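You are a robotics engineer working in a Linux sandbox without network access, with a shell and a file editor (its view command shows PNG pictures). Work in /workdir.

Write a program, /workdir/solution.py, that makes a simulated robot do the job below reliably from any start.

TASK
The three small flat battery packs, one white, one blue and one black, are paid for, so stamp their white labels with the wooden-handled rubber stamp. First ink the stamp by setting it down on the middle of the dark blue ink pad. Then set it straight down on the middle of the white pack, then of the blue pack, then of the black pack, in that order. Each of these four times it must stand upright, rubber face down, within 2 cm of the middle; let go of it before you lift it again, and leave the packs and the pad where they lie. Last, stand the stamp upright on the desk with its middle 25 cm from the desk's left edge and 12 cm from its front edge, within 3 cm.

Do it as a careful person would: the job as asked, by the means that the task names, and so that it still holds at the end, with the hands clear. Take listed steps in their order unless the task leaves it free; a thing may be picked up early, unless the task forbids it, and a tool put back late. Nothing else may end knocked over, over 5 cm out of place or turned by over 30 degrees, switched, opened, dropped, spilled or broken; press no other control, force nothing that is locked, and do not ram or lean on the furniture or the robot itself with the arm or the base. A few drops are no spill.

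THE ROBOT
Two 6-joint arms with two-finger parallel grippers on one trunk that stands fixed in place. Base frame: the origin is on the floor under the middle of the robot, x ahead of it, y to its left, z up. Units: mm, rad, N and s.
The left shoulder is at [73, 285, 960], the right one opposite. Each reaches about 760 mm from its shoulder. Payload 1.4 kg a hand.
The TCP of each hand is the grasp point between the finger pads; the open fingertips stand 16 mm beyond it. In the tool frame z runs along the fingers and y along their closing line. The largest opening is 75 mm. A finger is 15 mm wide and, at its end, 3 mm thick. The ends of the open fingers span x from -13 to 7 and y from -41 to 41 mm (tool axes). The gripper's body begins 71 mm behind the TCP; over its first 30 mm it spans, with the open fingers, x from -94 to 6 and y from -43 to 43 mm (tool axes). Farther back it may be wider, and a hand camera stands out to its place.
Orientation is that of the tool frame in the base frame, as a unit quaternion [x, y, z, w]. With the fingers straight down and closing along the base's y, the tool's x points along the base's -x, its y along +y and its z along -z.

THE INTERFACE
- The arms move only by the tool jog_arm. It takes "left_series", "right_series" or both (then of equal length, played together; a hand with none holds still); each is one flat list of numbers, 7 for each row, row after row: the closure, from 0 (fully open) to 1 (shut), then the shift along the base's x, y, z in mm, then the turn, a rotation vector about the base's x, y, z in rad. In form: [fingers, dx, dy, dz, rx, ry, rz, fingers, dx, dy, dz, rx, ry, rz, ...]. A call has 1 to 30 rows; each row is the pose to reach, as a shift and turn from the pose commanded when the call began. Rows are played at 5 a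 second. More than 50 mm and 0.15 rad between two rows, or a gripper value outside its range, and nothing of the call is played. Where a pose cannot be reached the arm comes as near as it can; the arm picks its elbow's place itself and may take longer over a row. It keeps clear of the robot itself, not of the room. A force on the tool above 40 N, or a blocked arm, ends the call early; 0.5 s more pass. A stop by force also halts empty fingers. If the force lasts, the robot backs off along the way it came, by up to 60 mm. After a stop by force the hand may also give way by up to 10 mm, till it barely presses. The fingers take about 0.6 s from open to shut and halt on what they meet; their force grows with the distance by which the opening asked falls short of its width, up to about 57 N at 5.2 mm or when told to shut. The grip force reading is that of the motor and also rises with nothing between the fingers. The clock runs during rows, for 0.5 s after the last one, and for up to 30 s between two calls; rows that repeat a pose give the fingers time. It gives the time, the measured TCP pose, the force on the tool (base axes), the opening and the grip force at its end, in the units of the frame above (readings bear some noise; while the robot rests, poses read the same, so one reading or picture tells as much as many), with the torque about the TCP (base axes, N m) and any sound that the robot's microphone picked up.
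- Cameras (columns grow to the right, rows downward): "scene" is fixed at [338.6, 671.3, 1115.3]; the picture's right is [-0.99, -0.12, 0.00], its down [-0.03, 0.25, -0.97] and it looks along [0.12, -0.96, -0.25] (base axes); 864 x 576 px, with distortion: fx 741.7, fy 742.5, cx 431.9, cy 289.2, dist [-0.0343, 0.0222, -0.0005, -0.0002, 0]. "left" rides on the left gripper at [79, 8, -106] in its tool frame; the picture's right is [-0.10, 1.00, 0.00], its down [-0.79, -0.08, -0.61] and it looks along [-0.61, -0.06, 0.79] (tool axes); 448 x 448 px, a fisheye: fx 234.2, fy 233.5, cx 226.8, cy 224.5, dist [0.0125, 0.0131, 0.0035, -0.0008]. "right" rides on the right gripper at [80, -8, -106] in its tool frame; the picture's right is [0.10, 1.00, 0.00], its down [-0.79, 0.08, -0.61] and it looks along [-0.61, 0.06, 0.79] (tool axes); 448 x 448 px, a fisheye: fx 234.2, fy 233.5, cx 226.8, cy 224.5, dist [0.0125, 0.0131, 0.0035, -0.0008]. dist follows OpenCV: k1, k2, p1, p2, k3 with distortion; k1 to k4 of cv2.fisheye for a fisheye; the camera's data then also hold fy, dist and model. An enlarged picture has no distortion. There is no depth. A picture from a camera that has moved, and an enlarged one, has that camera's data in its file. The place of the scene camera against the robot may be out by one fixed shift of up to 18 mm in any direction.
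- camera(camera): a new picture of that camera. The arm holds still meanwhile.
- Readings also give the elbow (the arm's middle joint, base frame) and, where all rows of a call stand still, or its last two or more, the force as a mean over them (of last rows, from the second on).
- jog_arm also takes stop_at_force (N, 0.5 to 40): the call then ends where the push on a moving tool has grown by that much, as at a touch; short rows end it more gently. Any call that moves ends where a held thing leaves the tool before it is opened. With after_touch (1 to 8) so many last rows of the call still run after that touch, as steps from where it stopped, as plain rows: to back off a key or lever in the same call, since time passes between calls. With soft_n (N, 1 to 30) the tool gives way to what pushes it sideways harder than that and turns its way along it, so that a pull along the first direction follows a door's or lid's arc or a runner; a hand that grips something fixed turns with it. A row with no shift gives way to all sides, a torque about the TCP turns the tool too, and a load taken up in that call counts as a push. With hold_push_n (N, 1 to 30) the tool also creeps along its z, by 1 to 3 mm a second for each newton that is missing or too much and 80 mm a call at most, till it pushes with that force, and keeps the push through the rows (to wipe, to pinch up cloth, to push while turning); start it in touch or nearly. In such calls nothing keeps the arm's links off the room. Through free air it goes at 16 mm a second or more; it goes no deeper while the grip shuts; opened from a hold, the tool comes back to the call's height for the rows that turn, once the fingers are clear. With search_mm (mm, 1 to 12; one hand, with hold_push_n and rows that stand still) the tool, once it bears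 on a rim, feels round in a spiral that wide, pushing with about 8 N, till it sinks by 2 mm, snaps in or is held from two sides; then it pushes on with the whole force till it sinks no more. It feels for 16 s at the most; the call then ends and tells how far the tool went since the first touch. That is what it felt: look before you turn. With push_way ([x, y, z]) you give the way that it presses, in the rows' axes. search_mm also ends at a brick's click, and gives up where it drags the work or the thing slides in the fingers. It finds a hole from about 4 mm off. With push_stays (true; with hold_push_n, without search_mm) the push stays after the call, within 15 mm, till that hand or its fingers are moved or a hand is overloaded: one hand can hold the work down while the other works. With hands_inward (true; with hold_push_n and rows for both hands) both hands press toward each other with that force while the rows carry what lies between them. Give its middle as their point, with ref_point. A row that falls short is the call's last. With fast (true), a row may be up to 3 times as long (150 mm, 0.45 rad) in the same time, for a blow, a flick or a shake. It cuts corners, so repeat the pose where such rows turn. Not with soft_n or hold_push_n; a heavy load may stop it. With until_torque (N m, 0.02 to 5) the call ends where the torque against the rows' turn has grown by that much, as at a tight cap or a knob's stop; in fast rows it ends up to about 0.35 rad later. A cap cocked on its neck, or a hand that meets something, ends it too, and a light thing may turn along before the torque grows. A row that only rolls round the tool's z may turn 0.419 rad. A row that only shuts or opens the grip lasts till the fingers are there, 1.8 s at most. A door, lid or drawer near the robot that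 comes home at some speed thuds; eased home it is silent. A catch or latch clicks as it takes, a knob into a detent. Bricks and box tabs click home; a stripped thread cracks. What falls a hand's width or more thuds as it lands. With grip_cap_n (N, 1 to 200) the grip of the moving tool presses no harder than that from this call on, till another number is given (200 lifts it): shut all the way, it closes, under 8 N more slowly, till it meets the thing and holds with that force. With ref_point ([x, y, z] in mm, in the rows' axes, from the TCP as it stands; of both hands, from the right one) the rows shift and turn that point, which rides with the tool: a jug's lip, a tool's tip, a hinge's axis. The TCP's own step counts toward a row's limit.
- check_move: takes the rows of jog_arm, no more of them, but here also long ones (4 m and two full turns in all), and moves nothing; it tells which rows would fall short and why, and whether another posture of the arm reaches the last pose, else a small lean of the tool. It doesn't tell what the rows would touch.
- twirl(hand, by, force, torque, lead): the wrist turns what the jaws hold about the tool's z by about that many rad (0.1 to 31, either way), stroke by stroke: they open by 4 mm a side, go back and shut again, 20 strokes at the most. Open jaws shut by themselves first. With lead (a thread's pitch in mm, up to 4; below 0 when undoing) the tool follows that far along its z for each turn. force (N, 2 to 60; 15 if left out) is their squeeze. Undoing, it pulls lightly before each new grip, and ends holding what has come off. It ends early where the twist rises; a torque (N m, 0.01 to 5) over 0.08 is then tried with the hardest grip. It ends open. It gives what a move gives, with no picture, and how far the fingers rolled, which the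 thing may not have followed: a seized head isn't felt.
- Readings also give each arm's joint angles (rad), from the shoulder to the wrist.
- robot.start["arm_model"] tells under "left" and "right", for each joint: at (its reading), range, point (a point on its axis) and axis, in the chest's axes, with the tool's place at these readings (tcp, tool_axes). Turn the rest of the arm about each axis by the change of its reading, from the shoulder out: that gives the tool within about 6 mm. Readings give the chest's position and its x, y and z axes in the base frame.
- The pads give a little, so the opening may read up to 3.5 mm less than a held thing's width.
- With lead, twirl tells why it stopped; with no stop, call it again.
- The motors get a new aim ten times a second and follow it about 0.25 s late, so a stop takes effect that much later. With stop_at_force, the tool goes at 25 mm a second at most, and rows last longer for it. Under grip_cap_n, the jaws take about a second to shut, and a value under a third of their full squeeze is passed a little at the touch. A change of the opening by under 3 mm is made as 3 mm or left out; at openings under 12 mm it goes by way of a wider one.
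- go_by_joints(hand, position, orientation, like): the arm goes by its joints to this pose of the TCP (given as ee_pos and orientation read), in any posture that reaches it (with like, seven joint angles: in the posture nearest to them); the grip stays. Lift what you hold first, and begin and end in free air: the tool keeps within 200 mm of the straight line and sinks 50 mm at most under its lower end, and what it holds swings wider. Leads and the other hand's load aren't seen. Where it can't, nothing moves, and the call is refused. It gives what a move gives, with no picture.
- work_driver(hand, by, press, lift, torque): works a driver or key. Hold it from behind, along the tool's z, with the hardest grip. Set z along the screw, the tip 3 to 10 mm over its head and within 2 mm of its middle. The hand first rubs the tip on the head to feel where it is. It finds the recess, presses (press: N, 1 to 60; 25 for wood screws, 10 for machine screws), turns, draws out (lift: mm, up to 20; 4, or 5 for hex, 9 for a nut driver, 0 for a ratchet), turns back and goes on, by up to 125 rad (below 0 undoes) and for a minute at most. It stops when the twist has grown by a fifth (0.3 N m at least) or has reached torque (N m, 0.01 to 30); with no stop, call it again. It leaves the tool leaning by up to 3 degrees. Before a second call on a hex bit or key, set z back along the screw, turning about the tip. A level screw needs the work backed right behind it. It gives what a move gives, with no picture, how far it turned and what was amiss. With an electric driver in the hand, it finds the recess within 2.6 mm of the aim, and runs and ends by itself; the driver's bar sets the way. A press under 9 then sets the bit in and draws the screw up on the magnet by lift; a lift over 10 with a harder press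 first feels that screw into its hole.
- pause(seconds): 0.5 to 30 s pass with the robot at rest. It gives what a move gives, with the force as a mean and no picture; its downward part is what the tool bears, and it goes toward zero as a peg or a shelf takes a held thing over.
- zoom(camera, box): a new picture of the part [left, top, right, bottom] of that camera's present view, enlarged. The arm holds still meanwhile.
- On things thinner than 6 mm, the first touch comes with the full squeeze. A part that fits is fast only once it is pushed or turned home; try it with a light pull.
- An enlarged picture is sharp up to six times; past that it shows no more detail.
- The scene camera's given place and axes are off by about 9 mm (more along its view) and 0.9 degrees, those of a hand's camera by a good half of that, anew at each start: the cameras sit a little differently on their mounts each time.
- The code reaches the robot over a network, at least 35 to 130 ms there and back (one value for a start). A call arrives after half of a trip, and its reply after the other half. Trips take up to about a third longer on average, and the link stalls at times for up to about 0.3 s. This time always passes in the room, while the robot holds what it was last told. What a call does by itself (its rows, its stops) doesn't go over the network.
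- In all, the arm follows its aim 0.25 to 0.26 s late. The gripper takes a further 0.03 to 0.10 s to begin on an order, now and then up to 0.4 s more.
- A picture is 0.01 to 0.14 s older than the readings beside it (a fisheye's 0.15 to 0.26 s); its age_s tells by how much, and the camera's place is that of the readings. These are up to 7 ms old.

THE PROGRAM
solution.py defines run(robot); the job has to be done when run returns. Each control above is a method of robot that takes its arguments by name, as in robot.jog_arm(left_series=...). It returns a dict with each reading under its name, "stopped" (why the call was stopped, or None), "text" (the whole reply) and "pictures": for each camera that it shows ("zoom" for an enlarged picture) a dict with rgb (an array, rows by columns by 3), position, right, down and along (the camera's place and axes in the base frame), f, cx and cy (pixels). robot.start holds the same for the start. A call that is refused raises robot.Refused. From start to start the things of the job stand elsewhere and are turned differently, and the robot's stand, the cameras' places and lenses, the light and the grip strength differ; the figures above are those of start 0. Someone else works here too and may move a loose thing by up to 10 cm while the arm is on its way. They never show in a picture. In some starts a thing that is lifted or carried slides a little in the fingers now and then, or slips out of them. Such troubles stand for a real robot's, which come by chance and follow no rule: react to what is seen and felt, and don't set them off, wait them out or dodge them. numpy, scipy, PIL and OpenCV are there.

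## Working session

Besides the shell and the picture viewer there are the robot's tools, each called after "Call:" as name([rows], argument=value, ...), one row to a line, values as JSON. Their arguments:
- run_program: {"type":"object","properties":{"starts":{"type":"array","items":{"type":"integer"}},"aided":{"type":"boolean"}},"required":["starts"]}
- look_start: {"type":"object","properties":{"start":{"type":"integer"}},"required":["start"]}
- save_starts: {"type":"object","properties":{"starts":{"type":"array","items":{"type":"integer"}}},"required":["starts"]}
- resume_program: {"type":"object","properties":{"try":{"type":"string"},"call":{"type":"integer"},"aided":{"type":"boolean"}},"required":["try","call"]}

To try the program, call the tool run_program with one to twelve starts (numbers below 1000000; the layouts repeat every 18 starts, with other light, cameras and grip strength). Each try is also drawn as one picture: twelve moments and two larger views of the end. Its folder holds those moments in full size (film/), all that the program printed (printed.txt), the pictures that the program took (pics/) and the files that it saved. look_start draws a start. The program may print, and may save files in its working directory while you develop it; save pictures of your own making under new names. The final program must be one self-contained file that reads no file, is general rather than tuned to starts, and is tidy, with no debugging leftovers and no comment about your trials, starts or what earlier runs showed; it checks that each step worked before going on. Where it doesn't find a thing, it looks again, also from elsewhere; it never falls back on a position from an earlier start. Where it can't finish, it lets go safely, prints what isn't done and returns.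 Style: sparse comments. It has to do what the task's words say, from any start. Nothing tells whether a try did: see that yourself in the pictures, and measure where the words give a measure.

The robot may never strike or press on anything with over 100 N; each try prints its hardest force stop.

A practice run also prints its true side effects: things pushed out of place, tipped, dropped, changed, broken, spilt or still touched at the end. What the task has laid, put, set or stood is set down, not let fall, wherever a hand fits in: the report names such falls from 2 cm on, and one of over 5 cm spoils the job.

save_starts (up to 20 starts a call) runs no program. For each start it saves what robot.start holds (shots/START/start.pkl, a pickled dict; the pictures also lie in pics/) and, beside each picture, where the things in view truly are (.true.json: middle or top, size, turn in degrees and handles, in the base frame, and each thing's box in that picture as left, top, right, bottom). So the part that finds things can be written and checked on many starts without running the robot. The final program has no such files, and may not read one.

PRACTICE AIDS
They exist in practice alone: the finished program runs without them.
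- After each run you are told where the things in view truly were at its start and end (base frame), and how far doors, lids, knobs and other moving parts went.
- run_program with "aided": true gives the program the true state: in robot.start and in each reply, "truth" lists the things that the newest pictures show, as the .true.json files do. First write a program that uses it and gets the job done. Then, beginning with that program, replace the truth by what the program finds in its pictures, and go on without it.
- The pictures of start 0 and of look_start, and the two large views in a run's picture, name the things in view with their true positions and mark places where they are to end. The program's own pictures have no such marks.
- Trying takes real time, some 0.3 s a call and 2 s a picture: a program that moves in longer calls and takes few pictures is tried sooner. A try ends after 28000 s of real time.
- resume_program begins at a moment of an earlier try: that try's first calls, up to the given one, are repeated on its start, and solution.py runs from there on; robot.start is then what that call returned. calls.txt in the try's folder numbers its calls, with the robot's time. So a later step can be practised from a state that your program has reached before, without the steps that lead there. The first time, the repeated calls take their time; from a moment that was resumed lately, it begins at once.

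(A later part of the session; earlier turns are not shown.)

View /workdir/runs/018_start400/film.png

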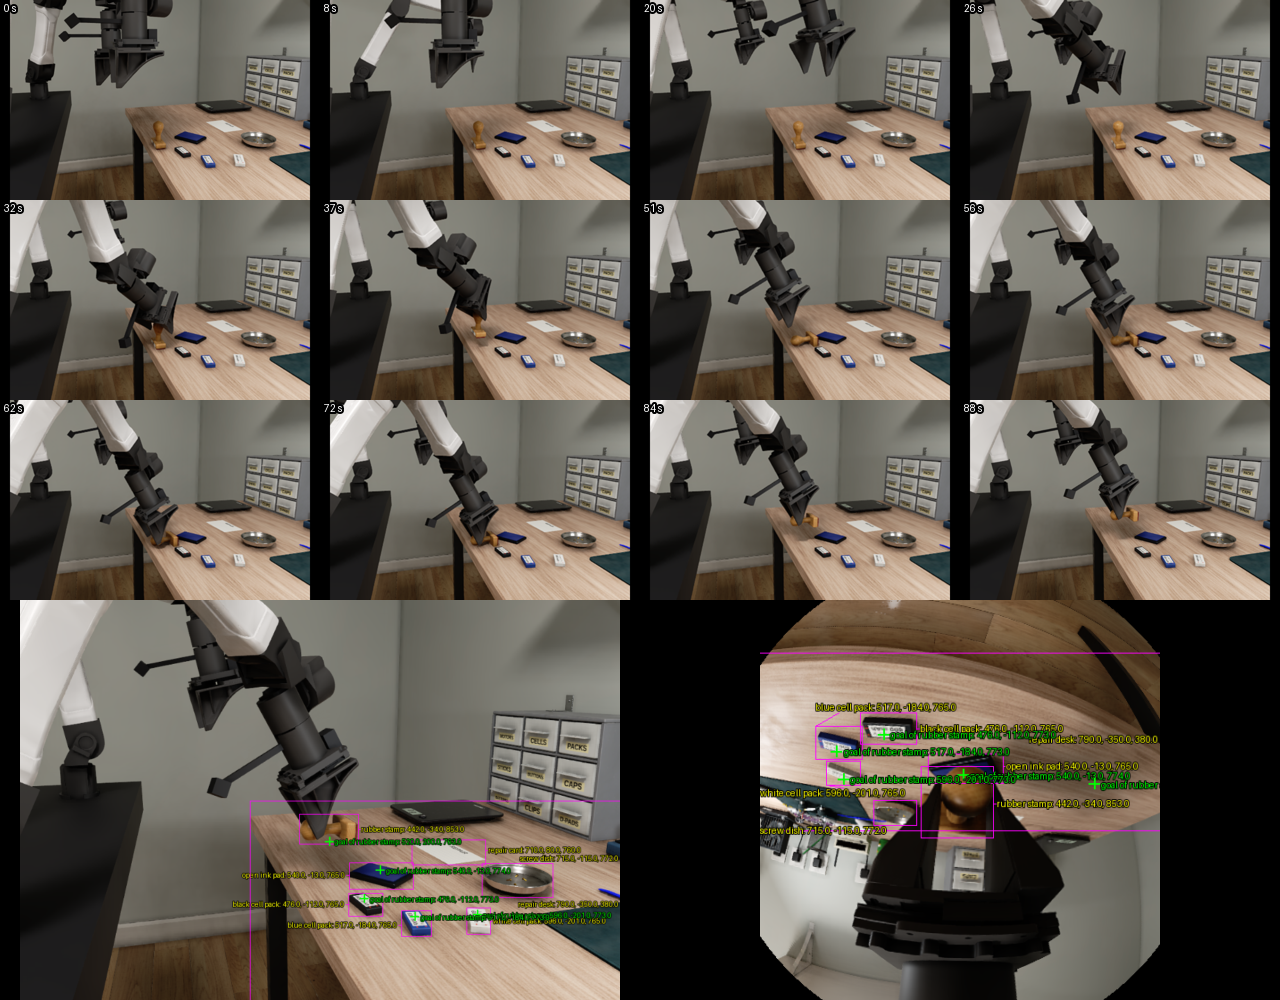

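```bash
cd /workdir/dev; ls; cat build.sh; wc -l part_*.py; cat part_head.py; cat part_vis.py
```

```text
aided.py
am.py
build.sh
data.py
ev.py
head0.py
kin.py
part_arm.py
part_arm_old.py
part_head.py
part_job.py
part_job_old.py
part_rec.py
part_vis.py
part_vis_old.py
sheet.py
t1.py
t10.py
t11.py
t12.py
t13.py
t14.py
t15.py
t16.py
t17.py
t18.py
t19.py
t2.py
t20.py
t21.py
t22.py
t23.py
t24.py
t25.py
t26.py
t27.py
t28.py
t29.py
t3.py
t30.py
t31.py
t32.py
t33.py
t34.py
t35.py
t36.py
t37.py
t38.py
t39.py
t4.py
t40.py
t41.py
t42.py
t43.py
t44.py
t45.py
t46.py
t5.py
t6.py
t7.py
t8.py
t9.py
tail0.py
tail1.py
tail2.py
tail3.py
tail4.py
v2.py
vis.py
#!/bin/sh
cd /workdir/dev; cat part_head.py part_vis.py part_arm.py part_job.py part_rec.py $1 > ../solution.py; python -c "import ast;ast.parse(open('../solution.py').read())"
  148 part_arm.py
  148 part_arm_old.py
   28 part_head.py
  318 part_job.py
  324 part_job_old.py
   38 part_rec.py
  289 part_vis.py
  261 part_vis_old.py
 1554 total
"""Inks the rubber stamp, stamps the white, blue and black packs, and stands it at its place."""
from collections import deque

import cv2
import numpy as np
from numpy.linalg import norm
from scipy.spatial.transform import Rotation

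UP = np.array([0.0, 0.0, 1.0])
DESK_Z = 760.0
TRANSIT_Z = DESK_Z + 165


class Trouble(Exception):
    pass


def unit(v):
    return v / np.maximum(norm(v, axis=-1, keepdims=True), 1e-9)


def turn(v):
    return cv2.Rodrigues(np.asarray(v, float))[0]


def turn_between(a, b):
    return Rotation.from_matrix(b @ a.T).as_rotvec()



# Colours of the parts of things; each has a map of evidence in a picture.
WOOD, WHITE, BLUE, BLACK, PALE, GREY, PAPER, RUBBER = range(1, 9)


def slab(length, width, low, high, bevel=0.0):
    corners = np.array([[1, 1, 1], [1, -1, 1], [-1, -1, 1], [-1, 1, 1]], float)
    half = np.array([length, width, high - low]) / 2
    cuts = [half - bevel * (1 - axis) for axis in np.eye(3)]
    return np.vstack([np.vstack([corners, -corners]) * cut for cut in cuts]) + UP * (low + high) / 2


def lathe(*profile):
    around = np.linspace(0, 2 * np.pi, 20, endpoint=False)
    return np.array([[r * np.cos(t), r * np.sin(t), z] for z, r in profile for t in around])


class Shape:
    """Convex parts (colour, points, and for a sticker its normal), painted in order."""

    def __init__(self, cue, *parts):
        self.cue, self.colours = cue, [part[0] for part in parts]
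        self.normals = np.array([part[2] if len(part) > 2 else [0, 0, 0] for part in parts], float)
        self.points = np.vstack([part[1] for part in parts])
        self.ends = np.cumsum([0] + [len(part[1]) for part in parts])
        self.width, self.height = np.ptp(self.points[:, 1]), self.points[:, 2].max()
        self.radius = norm(self.points - UP * self.height / 2, axis=1).max()

    def middle(self, pose):
        return pose[0] + pose[1][:, 2] * self.height / 2


def pack(colour):
    label = slab(53, 23, 9.5, 9.5) if colour == PALE else slab(40.5, 19, 10.3, 10.3)
    return Shape(WHITE, (colour, slab(54, 24, 0, 9.8, 0.5)), (WHITE, label))


def finger_pair(width):
    finger = np.array([[-12.7, 1.3, 17.5], [1.6, 1.3, 17.5], [1.6, 1, 17.5],
                       [-49, 1.3, -43.5], [19.8, 1.3, -43.5], [1.4, 26.4, -43.5]]) + [0, width / 2, 0]
    return Shape(GREY, (GREY, finger), (GREY, finger * [1, -1, 1]))


STAMP = Shape(WOOD, (RUBBER, slab(58, 26.5, 0, 4)), (WOOD, slab(62, 32, 4, 16, 1.5)),
              (PAPER, slab(50, 0, 6, 15) + [0, 16, 0], [0, 1, 0]),
              (PAPER, slab(50, 0, 6, 15) - [0, 16, 0], [0, -1, 0]),
              (WOOD, lathe((16, 9), (35.5, 7))), (WOOD, lathe((35.5, 7), (41, 9))),
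              (WOOD, lathe((41, 9), (54, 14.3), (62, 16), (69, 15), (75, 8.5), (78, 1))))
KNOB_HEIGHT = 61.0
SHAPES = {"stamp": STAMP,
          "ink pad": Shape(BLUE, (BLACK, slab(85, 60, 0, 9, 1)), (BLUE, slab(76, 51, 9, 11))),
          "white pack": pack(PALE), "blue pack": pack(BLUE), "black pack": pack(GREY)}
PACKS = ("white pack", "blue pack", "black pack")
SURE = 0.35


class View:
    def __init__(self, picture, shift=0.0):
        self.at = np.array(picture["position"]) + shift
        self.axes = np.column_stack([picture[key] for key in ("right", "down", "along")])
        self.focal = np.array([picture["f"], picture.get("fy", picture["f"])])
        self.centre = np.array([picture["cx"], picture["cy"]]) - 0.5
        self.fisheye = picture.get("dist")
        self.rgb = cv2.GaussianBlur(np.float32(picture["rgb"]), (0, 0), 0.6)
        if self.fisheye is not None:
            v, u = np.indices(self.rgb.shape[:2])
            self.rgb[np.hypot(u - self.centre[0], v - self.centre[1]) > 240] = np.nan

    def project(self, points):
        x = (points - self.at) @ self.axes
        r = np.maximum(norm(x[..., :2], axis=-1, keepdims=True), 1e-9)
        angle = np.minimum(np.arctan2(r, x[..., 2:]), 1.5)
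        if self.fisheye is None:
            spread = np.tan(angle)
        else:
            spread = angle * np.polyval([*self.fisheye[::-1], 1], angle ** 2)
        return self.centre + self.focal * x[..., :2] * spread / r

    def sample(self, points):
        rgb = cv2.remap(self.rgb, np.float32(self.project(points)), None, cv2.INTER_CUBIC,
                        borderValue=(np.nan,) * 3)
        return np.maximum(rgb, 0)


def level_grid(centre, reach, pitch, yaw=0.0):
    span = np.arange(-reach, reach + 1, pitch)
    x, y = np.meshgrid(span, span, indexing="ij")
    return centre + np.dstack([x, y, 0 * x]) @ turn(UP * yaw).T


def tones_of(rgb):
    r, g, b = np.moveaxis(np.log(rgb + 6), -1, 0)
    return np.stack([r - g, g - b, np.log(rgb.mean(-1) + 6)], -1)


def desk_tone(tones):
    red, yellow, light = known = tones[np.isfinite(tones[..., 0])].T
    likely = (red > 0.04) & (yellow > 0.04) & (yellow < 0.36) & (light > 3.8)
    return np.median(known[:, likely], axis=1) if likely.sum() > 20 else np.array([0.15, 0.17, 4.9])


def evidence(rgb):
    """For each colour a map from -1 (surely not) to 1, judged against the desk's own tone."""
    tones = tones_of(rgb)
    desk = desk_tone(tones)
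    red, yellow, light = np.moveaxis(tones - desk, -1, 0)
    washed_out = np.interp(desk[2], [4.85, 5.2], [1, 1.4])
    paleness = -washed_out * (red + yellow) - 0.25 * np.clip(light, -0.3, 0.3)
    wood = np.minimum((yellow - 0.16) / 0.1, (red + 0.03) / 0.05)
    blue = (-0.25 - tones[..., 1]) / 0.15
    white = np.minimum((paleness - 0.14) / 0.06, -blue)
    pale = np.minimum(np.minimum((paleness - 0.07) / 0.08, -blue), 0.5)
    black = np.minimum((-light - 1.3) / 0.3, -np.maximum(blue, wood))
    grey = np.maximum(black, np.minimum((-light - 0.4) / 0.3, white))
    maps = np.clip([0 * red, wood, white, blue, black, pale, grey, np.minimum(-wood, 0.3), 0 * red], -1, 1)
    hued, bright = [WOOD, BLUE, WHITE, PALE], [WHITE, PALE]
    maps[hued] = np.maximum(maps[hued], -np.clip((light + 2) / 0.7, 0, 1))
    maps[bright] = np.minimum(maps[bright], np.clip((light + 1) / 0.4, -0.2, 1))
    return np.float32(np.nan_to_num(maps))


def disk(radius):
    return cv2.getStructuringElement(cv2.MORPH_ELLIPSE, (2 * round(radius) + 1,) * 2)


class Patch:
    """A part of a view as a camera aimed right at it would show it, at `scale` pixels a mm."""

    def __init__(self, view, centre, half, scale, cover=()):
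        self.at, self.scale, self.size = view.at, scale, int(2 * half * scale)
        along = unit(centre - view.at)
        right = unit(np.cross(view.axes[:, 1], along))
        self.axes = np.column_stack([right, np.cross(along, right), along])
        self.focal = scale * norm(centre - view.at)
        v, u = (np.indices((self.size,) * 2) - self.size / 2) / self.focal
        self.rgb = rgb = view.sample(self.at + np.dstack([u, v, np.ones_like(u)]) @ self.axes.T)
        self.seen = np.isfinite(rgb[..., 0])
        for shape, pose in cover:
            self.seen &= cv2.dilate(self.draw(shape, pose), disk(1.3 * scale)) == 0
        self.maps = evidence(rgb) * self.seen
        lettered = cv2.erode(cv2.morphologyEx(self.maps[PALE], cv2.MORPH_CLOSE, disk(scale)), disk(scale)) > 0.2
        level = cv2.GaussianBlur(np.nan_to_num(rgb.mean(2), nan=100), (0, 0), 4 * scale) + 20
        self.edges = []
        for axis in (0, 1):
            step = np.diff(rgb, axis=axis, append=np.nan)
            grey = step.mean(2, keepdims=True)
            edge = np.sqrt(norm(grey + 3 * (step - grey), axis=2) * scale / level)
            edge = np.where(lettered, np.minimum(edge, 0.25), edge)
            self.edges.append(np.float32(np.nan_to_num(edge - 0.2) * self.seen))

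    def draw(self, shape, pose):
        p, R = pose
        x = (shape.points @ R.T + (p - self.at)) @ self.axes
        uv = np.int32(16 * (self.size / 2 + self.focal * x[:, :2] / np.maximum(x[:, 2:], 10)))
        shown = shape.normals @ R.T @ (self.at - p) >= 16 * shape.normals.any(1)
        image = np.zeros((self.size,) * 2, np.uint8)
        for k in np.flatnonzero(shown):
            outline = cv2.convexHull(uv[shape.ends[k]:shape.ends[k + 1]])
            cv2.fillConvexPoly(image, outline, shape.colours[k], shift=4)
        return image

    def score(self, shape, pose, sharp=0.0):
        image = self.draw(shape, pose).ravel()
        inside = np.flatnonzero(image)
        total = self.maps.reshape(len(self.maps), -1)[image[inside], inside].sum() / self.scale ** 2
        for edge, step in zip(self.edges, (self.size, 1)) if sharp else ():
            total += sharp * edge.ravel()[:-step][image[step:] != image[:-step]].sum() / self.scale
        return total


def climb(score, spread, rounds, count=36):
    """Maximises a score near zero by the cross-entropy method."""
    random = np.random.default_rng(0)
    mean, cov = np.zeros(len(spread)), np.diag(np.square(spread, dtype=float))
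    for _ in range(rounds):
        steps = random.multivariate_normal(0 * mean, cov, count // 2)
        steps = np.vstack([steps, -steps])
        best = steps[np.argsort([-score(mean + step) for step in steps])[:count // 4]]
        mean, cov = mean + best.mean(0), 0.4 * cov + 0.6 * best.T @ best / len(best)
    return mean


# Stages of a fit: margin, scale, weight of edges, spread of the search, rounds.
ROUGH = (22, 1.0, 0, (6, 6, 6, 0.03, 0.03, 0.15), 8)
FINE = ((10, 1.5, 4, (2, 2, 5, 0.04, 0.04, 0.05), 12), (8, 2.5, 8, (0.7, 0.7, 3, 0.03, 0.03, 0.02), 14))


def fit(view, shape, guess, stages, cover=()):
    """The pose near the guess that explains the view best."""
    pose = guess
    for margin, scale, sharp, spread, rounds in stages:
        middle, axes = shape.middle(pose), pose[1]
        patch = Patch(view, middle, shape.radius + margin, scale, cover)

        def moved(x):
            R = turn(x[3:]) @ axes
            return middle + patch.axes @ x[:3] - R[:, 2] * shape.height / 2, R

        def score(x):
            p, R = moved(x)
            rise, tilt = p[2] - guess[0][2], norm(R[:, 2] - guess[1][:, 2])
            return patch.score(shape, (p, R), sharp) - 6 * ((rise / 30) ** 2 + (rise / 15) ** 4 + (tilt / 0.08) ** 2)

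        pose = moved(climb(score, spread, rounds))
    return pose


def likeness(view, shape, pose, cover=(), strict=False):
    """Near 1 where the shape's colours show inside its outline and end there.

    A pack must bear lettering. Strictly judged, it must show its red signs too, and clutter counts against it.
    """
    patch = Patch(view, shape.middle(pose), shape.radius + 8, 2.5, cover)
    image, seen, rgb = patch.draw(shape, pose), patch.seen, np.nan_to_num(patch.rgb)

    def mean(values, part):
        return values[part & seen].sum() / max((part & seen).sum(), part.sum() / 2, 1)

    agreed = np.take_along_axis(patch.maps, image[None], 0)[0]
    signs = [mean(agreed, (image > 0) & (image < PAPER)), mean(agreed, image == shape.cue)]
    if shape.cue == WHITE:
        paper = cv2.morphologyEx(rgb.mean(2), cv2.MORPH_CLOSE, disk(4))
        label = cv2.erode(np.uint8(image == WHITE), disk(4)) > 0
        signs.append(10 * mean(1 - rgb.mean(2) / np.maximum(paper, 1), label) - 0.1)
        if strict:
            r, g, b = cv2.GaussianBlur(rgb, (0, 0), 1)[(image > 0) & seen].T
            signs.append(np.sum(r - g - np.maximum(g - b, 0) > 12 + 0.08 * g) / 40)
    halo = (cv2.dilate(image, disk(17)) > 0) & (cv2.dilate(image, disk(5)) == 0)
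    shown = np.maximum(patch.maps, 0)
    likeness.signs = signs
    return min(signs) - mean(shown[shape.cue] + 0.25 * strict * shown[[WOOD, BLUE, GREY]].max(0), halo)


def spots(view, shape, centre, reach, allowed):
    """Places on the desk where a blob of the shape's colour and size shows, the likeliest first."""
    grid, blur = level_grid(centre, reach, 2.0), shape.width / 8
    layers = [np.maximum(evidence(view.sample(grid + UP * z))[shape.cue], 0) for z in np.arange(8, shape.height, 28)]
    blob = np.min([cv2.GaussianBlur(layer, (0, 0), blur) for layer in layers], 0)
    blob -= cv2.GaussianBlur(layers[0], (0, 0), 4 * blur)
    peaks = (blob == cv2.dilate(blob, disk(17))) & (blob > 0.1) & allowed(grid)
    return grid[peaks][np.argsort(-blob[peaks])]


def upright(pose):
    return pose[0], turn(UP * np.arctan2(pose[1][1, 0], pose[1][0, 0]))


def orient(view, shape, p, cover):
    """A rough pose for a thing that stands near p with any heading."""
    for _ in range(2):
        patch = Patch(view, p + UP * shape.height / 2, shape.radius + 5, 1.0, cover)
        poses = [(p, turn(UP * yaw)) for yaw in np.arange(0, np.pi, 0.2)]
        pose = fit(view, shape, max(poses, key=lambda pose: patch.score(shape, pose)), [ROUGH], cover)
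        p = pose[0]
    return upright(pose)


def recognise(view, name, p, R, cover):
    """The name and pose of what lies near p, if it is that thing or one of its kin. R may be unknown."""
    best = SURE, None, None
    for kin in PACKS if name in PACKS else [name]:
        shape = SHAPES[kin]
        pose = fit(view, shape, orient(view, shape, p, cover) if R is None else (p, R), (ROUGH, *FINE), cover)
        afloat = max(abs(pose[0][2] - DESK_Z + 5) - 22, 0) / 30
        grade = likeness(view, shape, pose, cover, R is None or norm(pose[0] - p) > 45) - afloat
        note('recognise', kin, p, pose, grade, afloat, *likeness.signs)
        if grade > best[0]:
            best = grade, kin, pose
    return best[1:]


def desk_corner(view, guess, reach, length):
    """The desk's front left corner within reach of the guess, its axes, and how plain both edges are."""
    pitch, best = 2.0, (0.0, guess, np.eye(3))
    count = int(length / pitch)
    for yaw in np.arange(-0.16, 0.161, 0.01):
        grid = level_grid(guess, reach + length, pitch, yaw)
        tones = tones_of(cv2.GaussianBlur(view.sample(grid), (3, 3), 0)) * [4, 4, 1]
        edges = []
        for axis, inward, size, anchor in ((0, 1, (count, 1), (count - 1, 0)), (1, -1, (1, count), (0, 0))):
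            step = np.roll(tones, -inward, axis) - np.roll(tones, inward, axis)
            edge = np.tanh(norm(step, axis=2) / 0.6) * (step[..., 2] > -0.05)
            total, seen = (cv2.blur(x, size, anchor=anchor) for x in (np.nan_to_num(edge), 1.0 * np.isfinite(edge)))
            edges.append(total / np.maximum(seen, 0.5))
        plain = np.sqrt(np.abs(edges[0] * edges[1])) * (np.abs(grid - guess).max(2) < reach)
        if plain.max() > best[0]:
            best = plain.max(), grid.reshape(-1, 3)[plain.argmax()], turn(UP * yaw)
    return best
```

```bash
cd /workdir/dev; cat part_arm.py; cat part_rec.py; cat tail3.py
```

```text
class Arm:
    """One arm with its camera. Its straight moves allow for the friction in its joints."""

    STIFFNESS = np.array([80, 80, 80, 80, 10, 10]) * 1e3

    def __init__(self, robot, side):
        self.robot, self.side, self.closure = robot, side, 0.0
        model = robot.start["arm_model"][side]
        self.live = [i for i, axis in enumerate(model["axis"]) if any(axis)]
        self.zero, self.limits, points, axes = (
            np.array(model[key])[self.live] for key in ("at", "range", "point", "axis"))
        chest = np.array(robot.start["chest position"])
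        self.points, self.axes = points + chest, unit(axes)
        self.tcp = np.array(model["tcp"]) + chest
        self.tool = Rotation.from_matrix(np.array(model["tool_axes"]).T).as_matrix()
        self.base = self.points[0, :2]
        # How far the command leads each joint that turns forward or backward.
        self.lead = np.array([[3, 11, 7, 7, 2, 2], [-3, -16, -10, -12, -2, -2]]) * 1e-3
        self.mount = None
        self.read(robot.start)
        self.command = self.p, self.R

    def read(self, reply):
        self.q = np.array(reply[self.side + "_joint angles"])[self.live]
        self.p = np.array(reply[self.side + "_ee_pos"], float)
        self.R = Rotation.from_quat(reply[self.side + "_orientation"]).as_matrix()
        self.width = reply[self.side + "_width"]

    def forward(self, q):
        R, shift, points, axes = np.eye(3), np.zeros(3), [], []
        for point, axis, angle in zip(self.points, self.axes, q - self.zero):
            points.append(R @ point + shift)
            axes.append(R @ axis)
            step = turn(axis * angle)
            shift, R = shift + R @ (point - step @ point), R @ step
        p = R @ self.tcp + shift
        return p, R @ self.tool, np.hstack([np.cross(axes, p - points), 200 * np.array(axes)]).T

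    def solve(self, p, R, q):
        for _ in range(40):
            at, axes, J = self.forward(q)
            miss = np.r_[p - at, 200 * turn_between(axes, R)]
            if norm(miss) < 0.02:
                break
            step = np.linalg.solve(J.T @ J + 25 * np.eye(6), J.T @ miss)
            q = np.clip(q + step / max(1, 3 * np.abs(step).max()), *self.limits.T)
        return q, norm(miss)

    def facing(self, p, lean, roll=0.0):
        """Tool axes at p, with the fingers leaning away from the arm's foot."""
        dx, dy = p[:2] - self.base
        return Rotation.from_euler("ZYZ", [np.arctan2(dy, dx), np.pi - lean, roll]).as_matrix()

    def play(self, poses, **options):
        for first in range(0, len(poses), 30):
            p0, R0 = self.command
            part = poses[first:first + 30]
            rows = np.array([[self.closure, *(p - p0), *turn_between(R0, R)] for p, R in part])
            reply = self.robot.jog_arm(**{self.side + "_series": rows.ravel().tolist()}, **options)
            self.read(reply)
            self.command = part[-1]
            if reply["stopped"]:
                self.command = self.p, self.R
                return False
        return True

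    def move(self, *legs, step=35.0):
        """Straight legs through the given (position, axes) pairs."""
        q, (p0, R0, _) = self.q, self.forward(self.q)
        lead = self.solve(*self.command, q)[0] - q
        lead = np.clip(lead, *self.lead[::-1])
        poses, anchor, run = [], q, np.zeros(6)
        for p1, R1 in legs:
            spin = turn_between(R0, R1)
            count = int(1.3 * max(norm(p1 - p0) / step, norm(spin) / 0.09)) + 1
            for u in np.arange(1, count + 1) / count:
                u = u - 0.3 * np.sin(2 * np.pi * u) / (2 * np.pi)
                q, miss = self.solve(p0 + u * (p1 - p0), turn(u * spin) @ R0, q)
                if miss > 2:
                    raise Trouble(f"the {self.side} hand cannot reach {np.round(p1)}")
                moved = np.where(np.abs(q - anchor) > 0.002, q - anchor, 0)
                run = np.where(moved * run < 0, 0, run) + moved
                anchor = np.where(moved != 0, q, anchor)
                lead = np.select([moved > 0, moved < 0], self.lead, lead)
                poses.append(self.forward(q + lead)[:2])
            p0, R0 = p1, R1
        if not self.play(poses + poses[-1:]):
            raise Trouble(f"the {self.side} hand was stopped on its way")
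        seen = np.clip(q + lead - self.q, -0.035, 0.035)
        for row, sliding in enumerate((run > 0.015, run < -0.015)):
            self.lead[row] += 0.4 * sliding * (seen - self.lead[row])
        self.lead[0] = np.maximum(self.lead[0], self.lead[1])

    def settle(self, p, R, step=15.0):
        for _ in range(4):
            self.move((p, R), step=step)
            if norm(self.p - p) < 2:
                break

    def go(self, p, lean):
        p = np.array(p, float)
        self.move((p, self.facing(p, lean)))

    def press(self, force):
        """Pushes straight down by winding up the soft joints, then unwinds them."""
        q = self.solve(*self.command, self.q)[0]
        wind = -force * self.forward(self.q)[2][2] / self.STIFFNESS
        self.play([self.forward(q + u * wind)[:2] for u in (0.2, 0.4, 0.6, 0.8, 1, 1)])
        q, rest = self.solve(*self.command, self.q)[0], self.q + self.lead.mean(0)
        self.play([self.forward(q + u * (rest - q))[:2] for u in (0.2, 0.4, 0.6, 0.8, 1)])

    def fingers(self, closure):
        self.closure = closure
        self.play([self.command])

    def holding(self):
        return self.closure > 0 and 12 < self.width < 45

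    def cover(self):
        return [(finger_pair(self.width), (self.p, self.R))]

    def rise(self):
        if self.p[2] < TRANSIT_Z - 20:
            self.move((self.p + (TRANSIT_Z - self.p[2]) * UP - 30 * unit(self.R[:, 2] * [1, 1, 0]), self.R))

    def park(self):
        spot = np.array([300, 1.1 * self.base[1], 990])
        if norm(self.p - spot) > 25:
            self.rise()
            self.go(spot, 0.2)

    def shift(self):
        return 0.0 if self.mount is None else -self.R @ self.mount

    def look(self):
        return View(self.robot.camera(camera=self.side)["pictures"][self.side], self.shift())

    def zoom(self, view, centre, radius):
        half = np.clip(view.focal[0] * radius / norm(centre - view.at), 38, 200)
        u, v = np.clip(view.project(centre), half, np.array(view.rgb.shape[1::-1]) - half)
        box = [int(u - half), int(v - half), int(u + half), int(v + half)]
        return View(self.robot.zoom(camera=self.side, box=box)["pictures"]["zoom"], self.shift())

    def calibrate(self):
        """Finds how the camera sits on its mount, from the open fingers seen against the desk."""
        patch, fingers = Patch(self.look(), self.p + self.R @ [10, 0, 10], 62, 2.0), finger_pair(self.width)
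        self.mount = climb(lambda x: patch.score(fingers, (self.p + self.R @ x, self.R), 8) - x @ x, [4] * 3, 16)


import pickle, sys, traceback
REC = None
def brief(x):
    if isinstance(x, np.ndarray): return str(np.round(x, 1)) if x.ndim == 1 else ''
    if isinstance(x, (float, np.floating)): return f'{x:.2f}'
    if isinstance(x, tuple): return brief(x[0]) if x else ''
    if isinstance(x, list): return ''
    if isinstance(x, dict): return ' '.join(f'{k}:{v:.2f}' for k, v in x.items())
    return str(x)
def note(*a):
    REC.log.append(dict(tag='note', note=[x for x in a if not isinstance(x, list)], reply={}, T=dict(REC.T), state=REC.state))
    s = REC.T.get('rubber stamp'); t = f"  || {np.round(s['centre'], 1)} z{s['foot_top_z'][0]:.1f} t{s['tilt']}" if s else ''
    print(f"[{REC.n} {REC.state.get('clock')}]", *map(brief, a), t, file=open('trace.txt', 'a'))
class Rec:
    def __init__(s, robot):
        s.robot = robot; s.start = robot.start; s.Refused = robot.Refused; s.log = []; s.T = {}; s.state = {}; s.n = 0
        s.note('start', {}, robot.start, 'start')
    def note(s, name, kw, r, tag):
        for t in r.get('truth', []): s.T[t['name']] = t
        if 'left_ee_pos' in r: s.state = {k: v for k, v in r.items() if k not in ('pictures', 'truth', 'text', 'arm_model')}
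        s.log.append(dict(tag=tag+('_zoom' if name == 'zoom' else '') if r.get('pictures') else name, kw=kw, reply=r, state=s.state, T=dict(s.T), hand=kw.get('camera')))
        if r.get('stopped'): note('STOPPED', r['stopped'])
        return r
    def __getattr__(s, name):
        def call(**kw):
            s.n += 1
            if s.n > 700: raise SystemError('watchdog')
            names = [f.name for f in traceback.extract_stack() if f.name not in ('call', 'look', 'zoom', 'inspect', 'search', 'find', 'see_stamp')]
            return s.note(name, kw, getattr(s.robot, name)(**kw), names[-1])
        return call
plain_run = run
def run(robot):
    global REC
    REC = Rec(robot)
    try: plain_run(REC)
    finally: pickle.dump(REC.log, open('log.pkl', 'wb'))

RNG = np.random.default_rng()
def jolt(job, name):
    p, R = job.poses[name]; a = RNG.uniform(0, 6.28); d = RNG.uniform(60, 100) * np.array([np.cos(a), np.sin(a), 0])
    if min(norm((p + d)[:2] - arm.base) for arm in job.arms.values()) > 690 or (p + d)[0] < job.corner[0] + 20: d = -d
    job.poses[name] = p + d, turn(UP * RNG.uniform(-0.6, 0.6)) @ R; note('JOLT', name, d)
DONE = set(); DROP = TARGETS[RNG.integers(4)]; CUR = [None]
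_on, _align, _play = Job.stamp_on, Job.align, Arm.play
def stamp_on(self, name):
    self.survey('stamp', name)
    if name not in DONE:
        if not DONE: jolt(self, 'stamp')
        DONE.add(name); jolt(self, name)
    _on(self, name)
def align(self, name):
    if name == DROP and 'drop' not in DONE: CUR[0] = True; DONE.add('drop')
    return _align(self, name)
def play(self, poses, **o):
    if CUR[0]:
        CUR[0] = None; k = int(len(poses) * RNG.uniform(0.2, 0.8)); p0, R0 = self.command; part = poses[:min(k + 3, 30)]
        rows = np.array([[1.0 if i < k else 0.45, *(p - p0), *turn_between(R0, R)] for i, (p, R) in enumerate(part)])
        self.read(self.robot.jog_arm(**{self.side + "_series": rows.ravel().tolist()})); self.command = part[-1]
        _play(self, [self.command]); note('DROPPED', self.width); return False
    return _play(self, poses, **o)
Job.stamp_on, Job.align, Arm.play = stamp_on, align, play
```

```bash
cd /workdir/dev; cat part_job.py
```

```text
TARGETS = ("ink pad", *PACKS)
PLACE_FROM_CORNER = np.array([120.0, -250.0, 0.0])
LOOKOUTS = (("right", (430, -165, 1000)), ("left", (400, 130, 1000)), ("right", (440, -340, 1010)),
            ("right", (410, -20, 1000)), ("left", (400, 0, 1000)), ("right", (340, -200, 960)))
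SIDEWAYS = Rotation.from_euler("ZYZ", [np.pi / 2, np.pi, 0]).as_matrix()
KNOB_IN_HAND = np.array([-4.0, 0.0, -2.0])
CARRY_HEIGHT = 36.0


def reach_of(lean):
    return np.interp(np.degrees(lean), [45, 60], [655, 708])


class Job:
    def __init__(self, robot):
        self.failures = Trouble, robot.Refused
        self.arms = {side: Arm(robot, side) for side in ("left", "right")}
        self.arm, self.lean = self.arms["left"], 0.0
        self.poses, self.corner, self.lookouts = {}, None, deque(LOOKOUTS)
        self.grip = self.plumb = None  # in the tool frame: the stamp's pose, and its axis when taken
        self.floor = DESK_Z  # the desk's height as the holding arm reads it
        self.support = 0.0  # the height of what the stamp stands on

    def use(self, arm):
        for other in self.arms.values():
            if other is not arm:
                other.park()
        self.arm = arm

    def workspace(self, p):
        reach = np.min([norm(p[..., :2] - arm.base, axis=-1) for arm in self.arms.values()], 0)
        return (p[..., 0] > self.corner[0] - 15) & (p[..., 1] < self.corner[1] + 15) & (reach < 770)

    def inspect(self, view, names, p, R, cover):
        """Zooms in on a place; if one of these things of a kind lies there, notes its pose."""
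        shape = SHAPES[names[0]]
        close = self.arm.zoom(view, p + UP * shape.height / 2, shape.radius + 38)
        name, pose = recognise(close, names[0], p, R, cover)
        if name not in names:
            return {}
        self.poses[name] = upright(pose)
        return {name: pose}

    def search(self, view, names, centre, reach, cover):
        found = {}
        for cue in sorted({SHAPES[name].cue for name in names}):
            kind = [name for name in names if SHAPES[name].cue == cue]
            for p in spots(view, SHAPES[kind[0]], np.r_[centre[:2], DESK_Z], reach, self.workspace)[:10]:
                missing = [name for name in kind if name not in found]
                if missing:
                    found.update(self.inspect(view, missing, p, None, cover))
        return found

    def find(self, view, name, cover=()):
        """Looks for a thing where it was last seen, then round that place."""
        p, R = self.poses[name]
        return (self.inspect(view, [name], p, R, cover) or self.search(view, [name], p, 170, cover)).get(name)

    def survey(self, *needed):
        for side, spot in self.lookouts:
            if all(name in self.poses for name in needed):
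                break
            self.lookout(self.arms[side], spot)
            unknown = [name for name in SHAPES if name not in self.poses]
            self.search(self.arm.look(), unknown, self.corner + [170, -520, 0], 520, self.arm.cover())
        for name in needed:
            if name not in self.poses:
                raise Trouble(f"cannot find the {name}")

    def lookout(self, arm, spot):
        self.use(arm)
        arm.rise()
        arm.go(spot, 0.35)
        if arm.mount is None:
            arm.calibrate()
            note('mount', arm.side, arm.mount)

    def find_corner(self):
        arm = self.arms["left"]
        arm.go([380, 300, 960], 0.0)
        for x, y in ((470, 330), (420, 420), (450, 220), (340, 330)):
            arm.move((np.array([x, y, 950.0]), SIDEWAYS))
            plain, self.corner, _ = desk_corner(arm.look(), np.array([x - 70, y + 70, DESK_Z]), 160, 160)
            note('corner', plain, self.corner)
            if plain > 0.55:
                return
        raise Trouble("cannot find the desk's front left corner")

    def free_spot(self, near):
        """A spot on the desk's front strip, clear of the known things, that the present arm reaches."""
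        grid = level_grid(self.corner + [120, -450, 0], 400, 10.0).reshape(-1, 3)
        grid = grid[np.abs(grid[:, 0] - self.corner[0] - 120) < 65]
        cost = norm(grid - near, axis=1) + 1e4 * (norm(grid[:, :2] - self.arm.base, axis=1) > 620)
        for name, (p, _) in self.poses.items():
            cost += 20 * np.maximum(SHAPES[name].radius + 55 - norm(grid - p, axis=1), 0)
        return grid[cost.argmin()]

    def choose_arm(self, goal):
        """Takes the arm that reaches both the stamp and the goal best, and says whether it does."""
        ends = np.array([self.poses["stamp"][0], goal])[:, :2]
        far = {arm: norm(ends - arm.base, axis=1).max() for arm in self.arms.values()}
        arm = self.arm if far[self.arm] < 620 else min(far, key=far.get)
        reaches = far[arm] < reach_of(np.pi / 3) - 5
        if not reaches:
            arm = min(far, key=lambda arm: norm(ends[0] - arm.base))
        if arm.mount is None:
            self.lookout(arm, next(spot for side, spot in LOOKOUTS if side == arm.side))
        self.use(arm)
        self.lean = np.radians(np.interp(far[arm], [590, 670], [45, 60]))
        return reaches

    def see_stamp(self, view):
        pose = self.find(view, "stamp")
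        if not pose or pose[1][2, 2] < 0.96:
            del self.poses["stamp"]
            self.support = 0.0
            raise Trouble("the stamp does not stand where it should")
        return pose

    def take(self):
        """Closes in on the knob, looking after each step, then grips and lifts the stamp."""
        arm = self.arm
        knob = self.poses["stamp"][0] + KNOB_HEIGHT * UP
        stops = [(70, 50), (45, 10)] if norm(arm.p - knob) > 70 else []
        if stops:
            arm.rise()
        for back, up in stops + [(0, 0)] * 4:
            R = arm.facing(knob, self.lean)
            if back:
                arm.move((knob - back * R[:, 2] + up * UP, R))
            else:
                arm.settle(knob - R @ KNOB_IN_HAND, R)
            p, axes = self.see_stamp(arm.look())
            before, knob = knob, p + KNOB_HEIGHT * axes[:, 2]
            miss = (knob - arm.p) @ arm.R - KNOB_IN_HAND
            note('take', back, miss, knob - before)
            if norm(knob - before) > (25 if up < 50 else 60):
                self.support = 0.0
                raise Trouble("the stamp is not where it was")
            if norm(miss / [4, 2.5, 6]) < 1:
                break
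        if norm(miss / [7, 5, 10]) > 1:
            raise Trouble("the fingers do not settle round the knob")
        arm.fingers(1.0)
        note('closed', arm.width)
        if not arm.holding():
            raise Trouble("the fingers missed the knob")
        self.grip = (p - arm.p) @ arm.R, arm.R.T @ axes
        self.plumb = self.grip[1][:, 2]
        self.floor, self.support = p[2] - self.support, 0.0
        del self.poses["stamp"]
        self.hover(p, step=12)

    def held(self):
        return self.arm.p + self.arm.R @ self.grip[0], self.arm.R @ self.grip[1]

    def carrying(self, p):
        """Tool axes at p that keep the stamp upright, also if it has turned a little in the fingers."""
        slid = np.cross(self.grip[1][:, 2], self.plumb)
        return self.arm.facing(p, self.lean) @ turn(unit(slid) * np.clip(norm(slid) - 0.03, 0, 0.15))

    def hover(self, over, step=22):
        """Brings the foot of the held stamp to carrying height over a point."""
        arm = self.arm
        foot = np.r_[over[:2], self.floor + CARRY_HEIGHT]
        R = self.carrying(foot)
        p = foot - R @ self.grip[0]
        if norm(p[:2] - arm.base) > reach_of(self.lean):
            raise Trouble("the place is out of this arm's reach")
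        arm.move((p, R), step=step)
        if not arm.holding():
            raise Trouble("the stamp slipped out")

    def see_held(self, view):
        arm = self.arm
        pose = fit(view, STAMP, self.held(), (ROUGH, *FINE))
        note('held', likeness(view, STAMP, pose), (pose[0] - arm.p) @ arm.R - self.grip[0], np.degrees(norm(pose[1][:, 2] - self.held()[1][:, 2])), arm.width)
        if likeness(view, STAMP, pose) < SURE:
            raise Trouble("the stamp is not in the fingers as it should be")
        self.grip = (pose[0] - arm.p) @ arm.R, arm.R.T @ pose[1]
        return pose

    def align(self, name):
        """Hovers over a target; gives the way from the stamp's foot to the middle of its top."""
        arm, detours = self.arm, [(-120, 0), (-60, 90), (-60, -90)]
        over = self.poses[name][0]
        for _ in range(8):
            self.hover(over)
            view = arm.look()
            stamp = self.see_held(view)
            target = self.find(view, name, [(STAMP, stamp)] + arm.cover())
            if target:
                level = turn(np.cross(unit(stamp[1][:, 2] + target[1][:, 2]), UP))
                way = level @ (target[0] + SHAPES[name].height * target[1][:, 2] - stamp[0])
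                over = stamp[0] + way
                note('way', way, target[0][2] - self.floor, norm(turn_between(arm.R, self.carrying(over))))
                if norm(way[:2]) < 14 and norm(turn_between(arm.R, self.carrying(over))) < 0.09:
                    return way
            elif detours:
                out, aside = detours.pop(0)
                ahead = unit(arm.R[:, 2] * [1, 1, 0])
                over = self.poses[name][0] + out * ahead + aside * np.cross(UP, ahead)
            else:
                break
        del self.poses[name]
        self.lookouts.rotate(-1)
        raise Trouble(f"lost sight of the {name}")

    def set_down(self, way, force):
        """Moves the stamp's foot by the way, the last part straight down, presses and lets go."""
        arm = self.arm
        R = self.carrying(arm.p + way)
        aim = arm.p + way - 2.5 * unit(R[:, 2] * [1, 1, 0])
        arm.settle(aim + 7 * UP, R, step=8.0)
        note('low', arm.p - aim)
        arm.move((aim, R), step=4.0)
        note('touch', arm.p - aim)
        arm.press(force)
        note('pressed', arm.p - aim)
        self.poses["stamp"] = upright(self.held())
        arm.fingers(0.0)
        arm.move((arm.p - 45 * arm.R[:, 2] + 10 * UP, arm.facing(arm.p, self.lean)), step=15)

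    def stand_on_desk(self, spot):
        self.hover(spot)
        foot = self.see_held(self.arm.look())[0]
        self.set_down(np.r_[spot[:2], self.floor] - foot, 3.0)
        self.see_stamp(self.arm.look())

    def fetch(self, goal):
        """Picks the stamp up with an arm that can take it to the goal, handing it on if need be."""
        if not self.choose_arm(goal):
            self.take()
            self.stand_on_desk(self.free_spot(self.corner * [1, 0, 1]))
            if not self.choose_arm(goal):
                raise Trouble("neither arm reaches that far")
        self.take()

    def stamp_on(self, name):
        self.survey("stamp", name)
        self.fetch(self.poses[name][0])
        self.set_down(self.align(name), 5.0)
        view = self.arm.look()
        stamp = self.see_stamp(view)
        self.inspect(view, [name], *self.poses[name], [(STAMP, stamp)] + self.arm.cover())
        offset = stamp[0] - self.poses[name][0]
        note('after', name, offset)
        self.support = SHAPES[name].height if offset[2] > 4 else 0.0
        if norm(offset[:2]) > 14 or not self.support:
            raise Trouble(f"the stamp does not stand on the middle of the {name}")

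    def measure_place(self):
        """The stamp's offset from its place, from one picture of it and of both desk edges."""
        arm = self.arms["left"]
        self.use(arm)
        arm.rise()
        arm.move((self.corner + [45, -70, 240], turn([0, -0.2, 0]) @ turn([-0.2, 0, 0]) @ SIDEWAYS))
        view, standing = arm.look(), self.poses["stamp"]
        plain, corner, axes = desk_corner(view, self.corner, 70, 240)
        sight = self.see_stamp(view)[0] - view.at
        self.poses["stamp"] = standing
        foot = view.at + sight * (DESK_Z - view.at[2]) / sight[2]
        note('measure', plain, corner, foot, (foot - corner) @ axes)
        if plain < 0.5:
            raise Trouble("cannot see the desk's edges")
        return (foot - corner) @ axes - PLACE_FROM_CORNER

    def put_away(self):
        self.survey("stamp")
        place, miss = self.corner + PLACE_FROM_CORNER, None
        for _ in range(4):
            self.fetch(place)
            self.stand_on_desk(place if miss is None else self.held()[0] - miss)
            miss = self.measure_place()
            if norm(miss) < 15:
                return
        raise Trouble("the stamp does not get to its place")

    def recover(self):
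        """Sets a held stamp down on a free spot and draws the open hand clear."""
        if self.arm.holding():
            spot = self.free_spot(self.held()[0])
            self.hover(spot)
            self.set_down(np.r_[spot[:2], self.floor] - self.held()[0], 3.0)
        self.arm.rise()
        if self.arm.closure:
            self.arm.fingers(0.0)

    def withdraw(self):
        self.recover()
        for arm in self.arms.values():
            arm.park()

    def insist(self, step, *args):
        for attempt in range(7):
            try:
                if attempt:
                    self.recover()
                step(*args)
                return True
            except self.failures as failure:
                print(f"Setback: {failure}")
                note('SETBACK', str(failure))
        return False


def run(robot):
    job = Job(robot)
    steps = [("find the desk's corner", job.find_corner),
             *((f"set the stamp on the {name}", job.stamp_on, name) for name in TARGETS),
             ("stand the stamp at its place", job.put_away)]
    while steps and job.insist(*steps[0][1:]):
        print(f"Done: {steps.pop(0)[0]}")
    if not job.insist(job.withdraw):
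        steps.append(("draw the hands clear",))
    if steps:
        print(f"Not done: {'; '.join(step[0] for step in steps)}")
```

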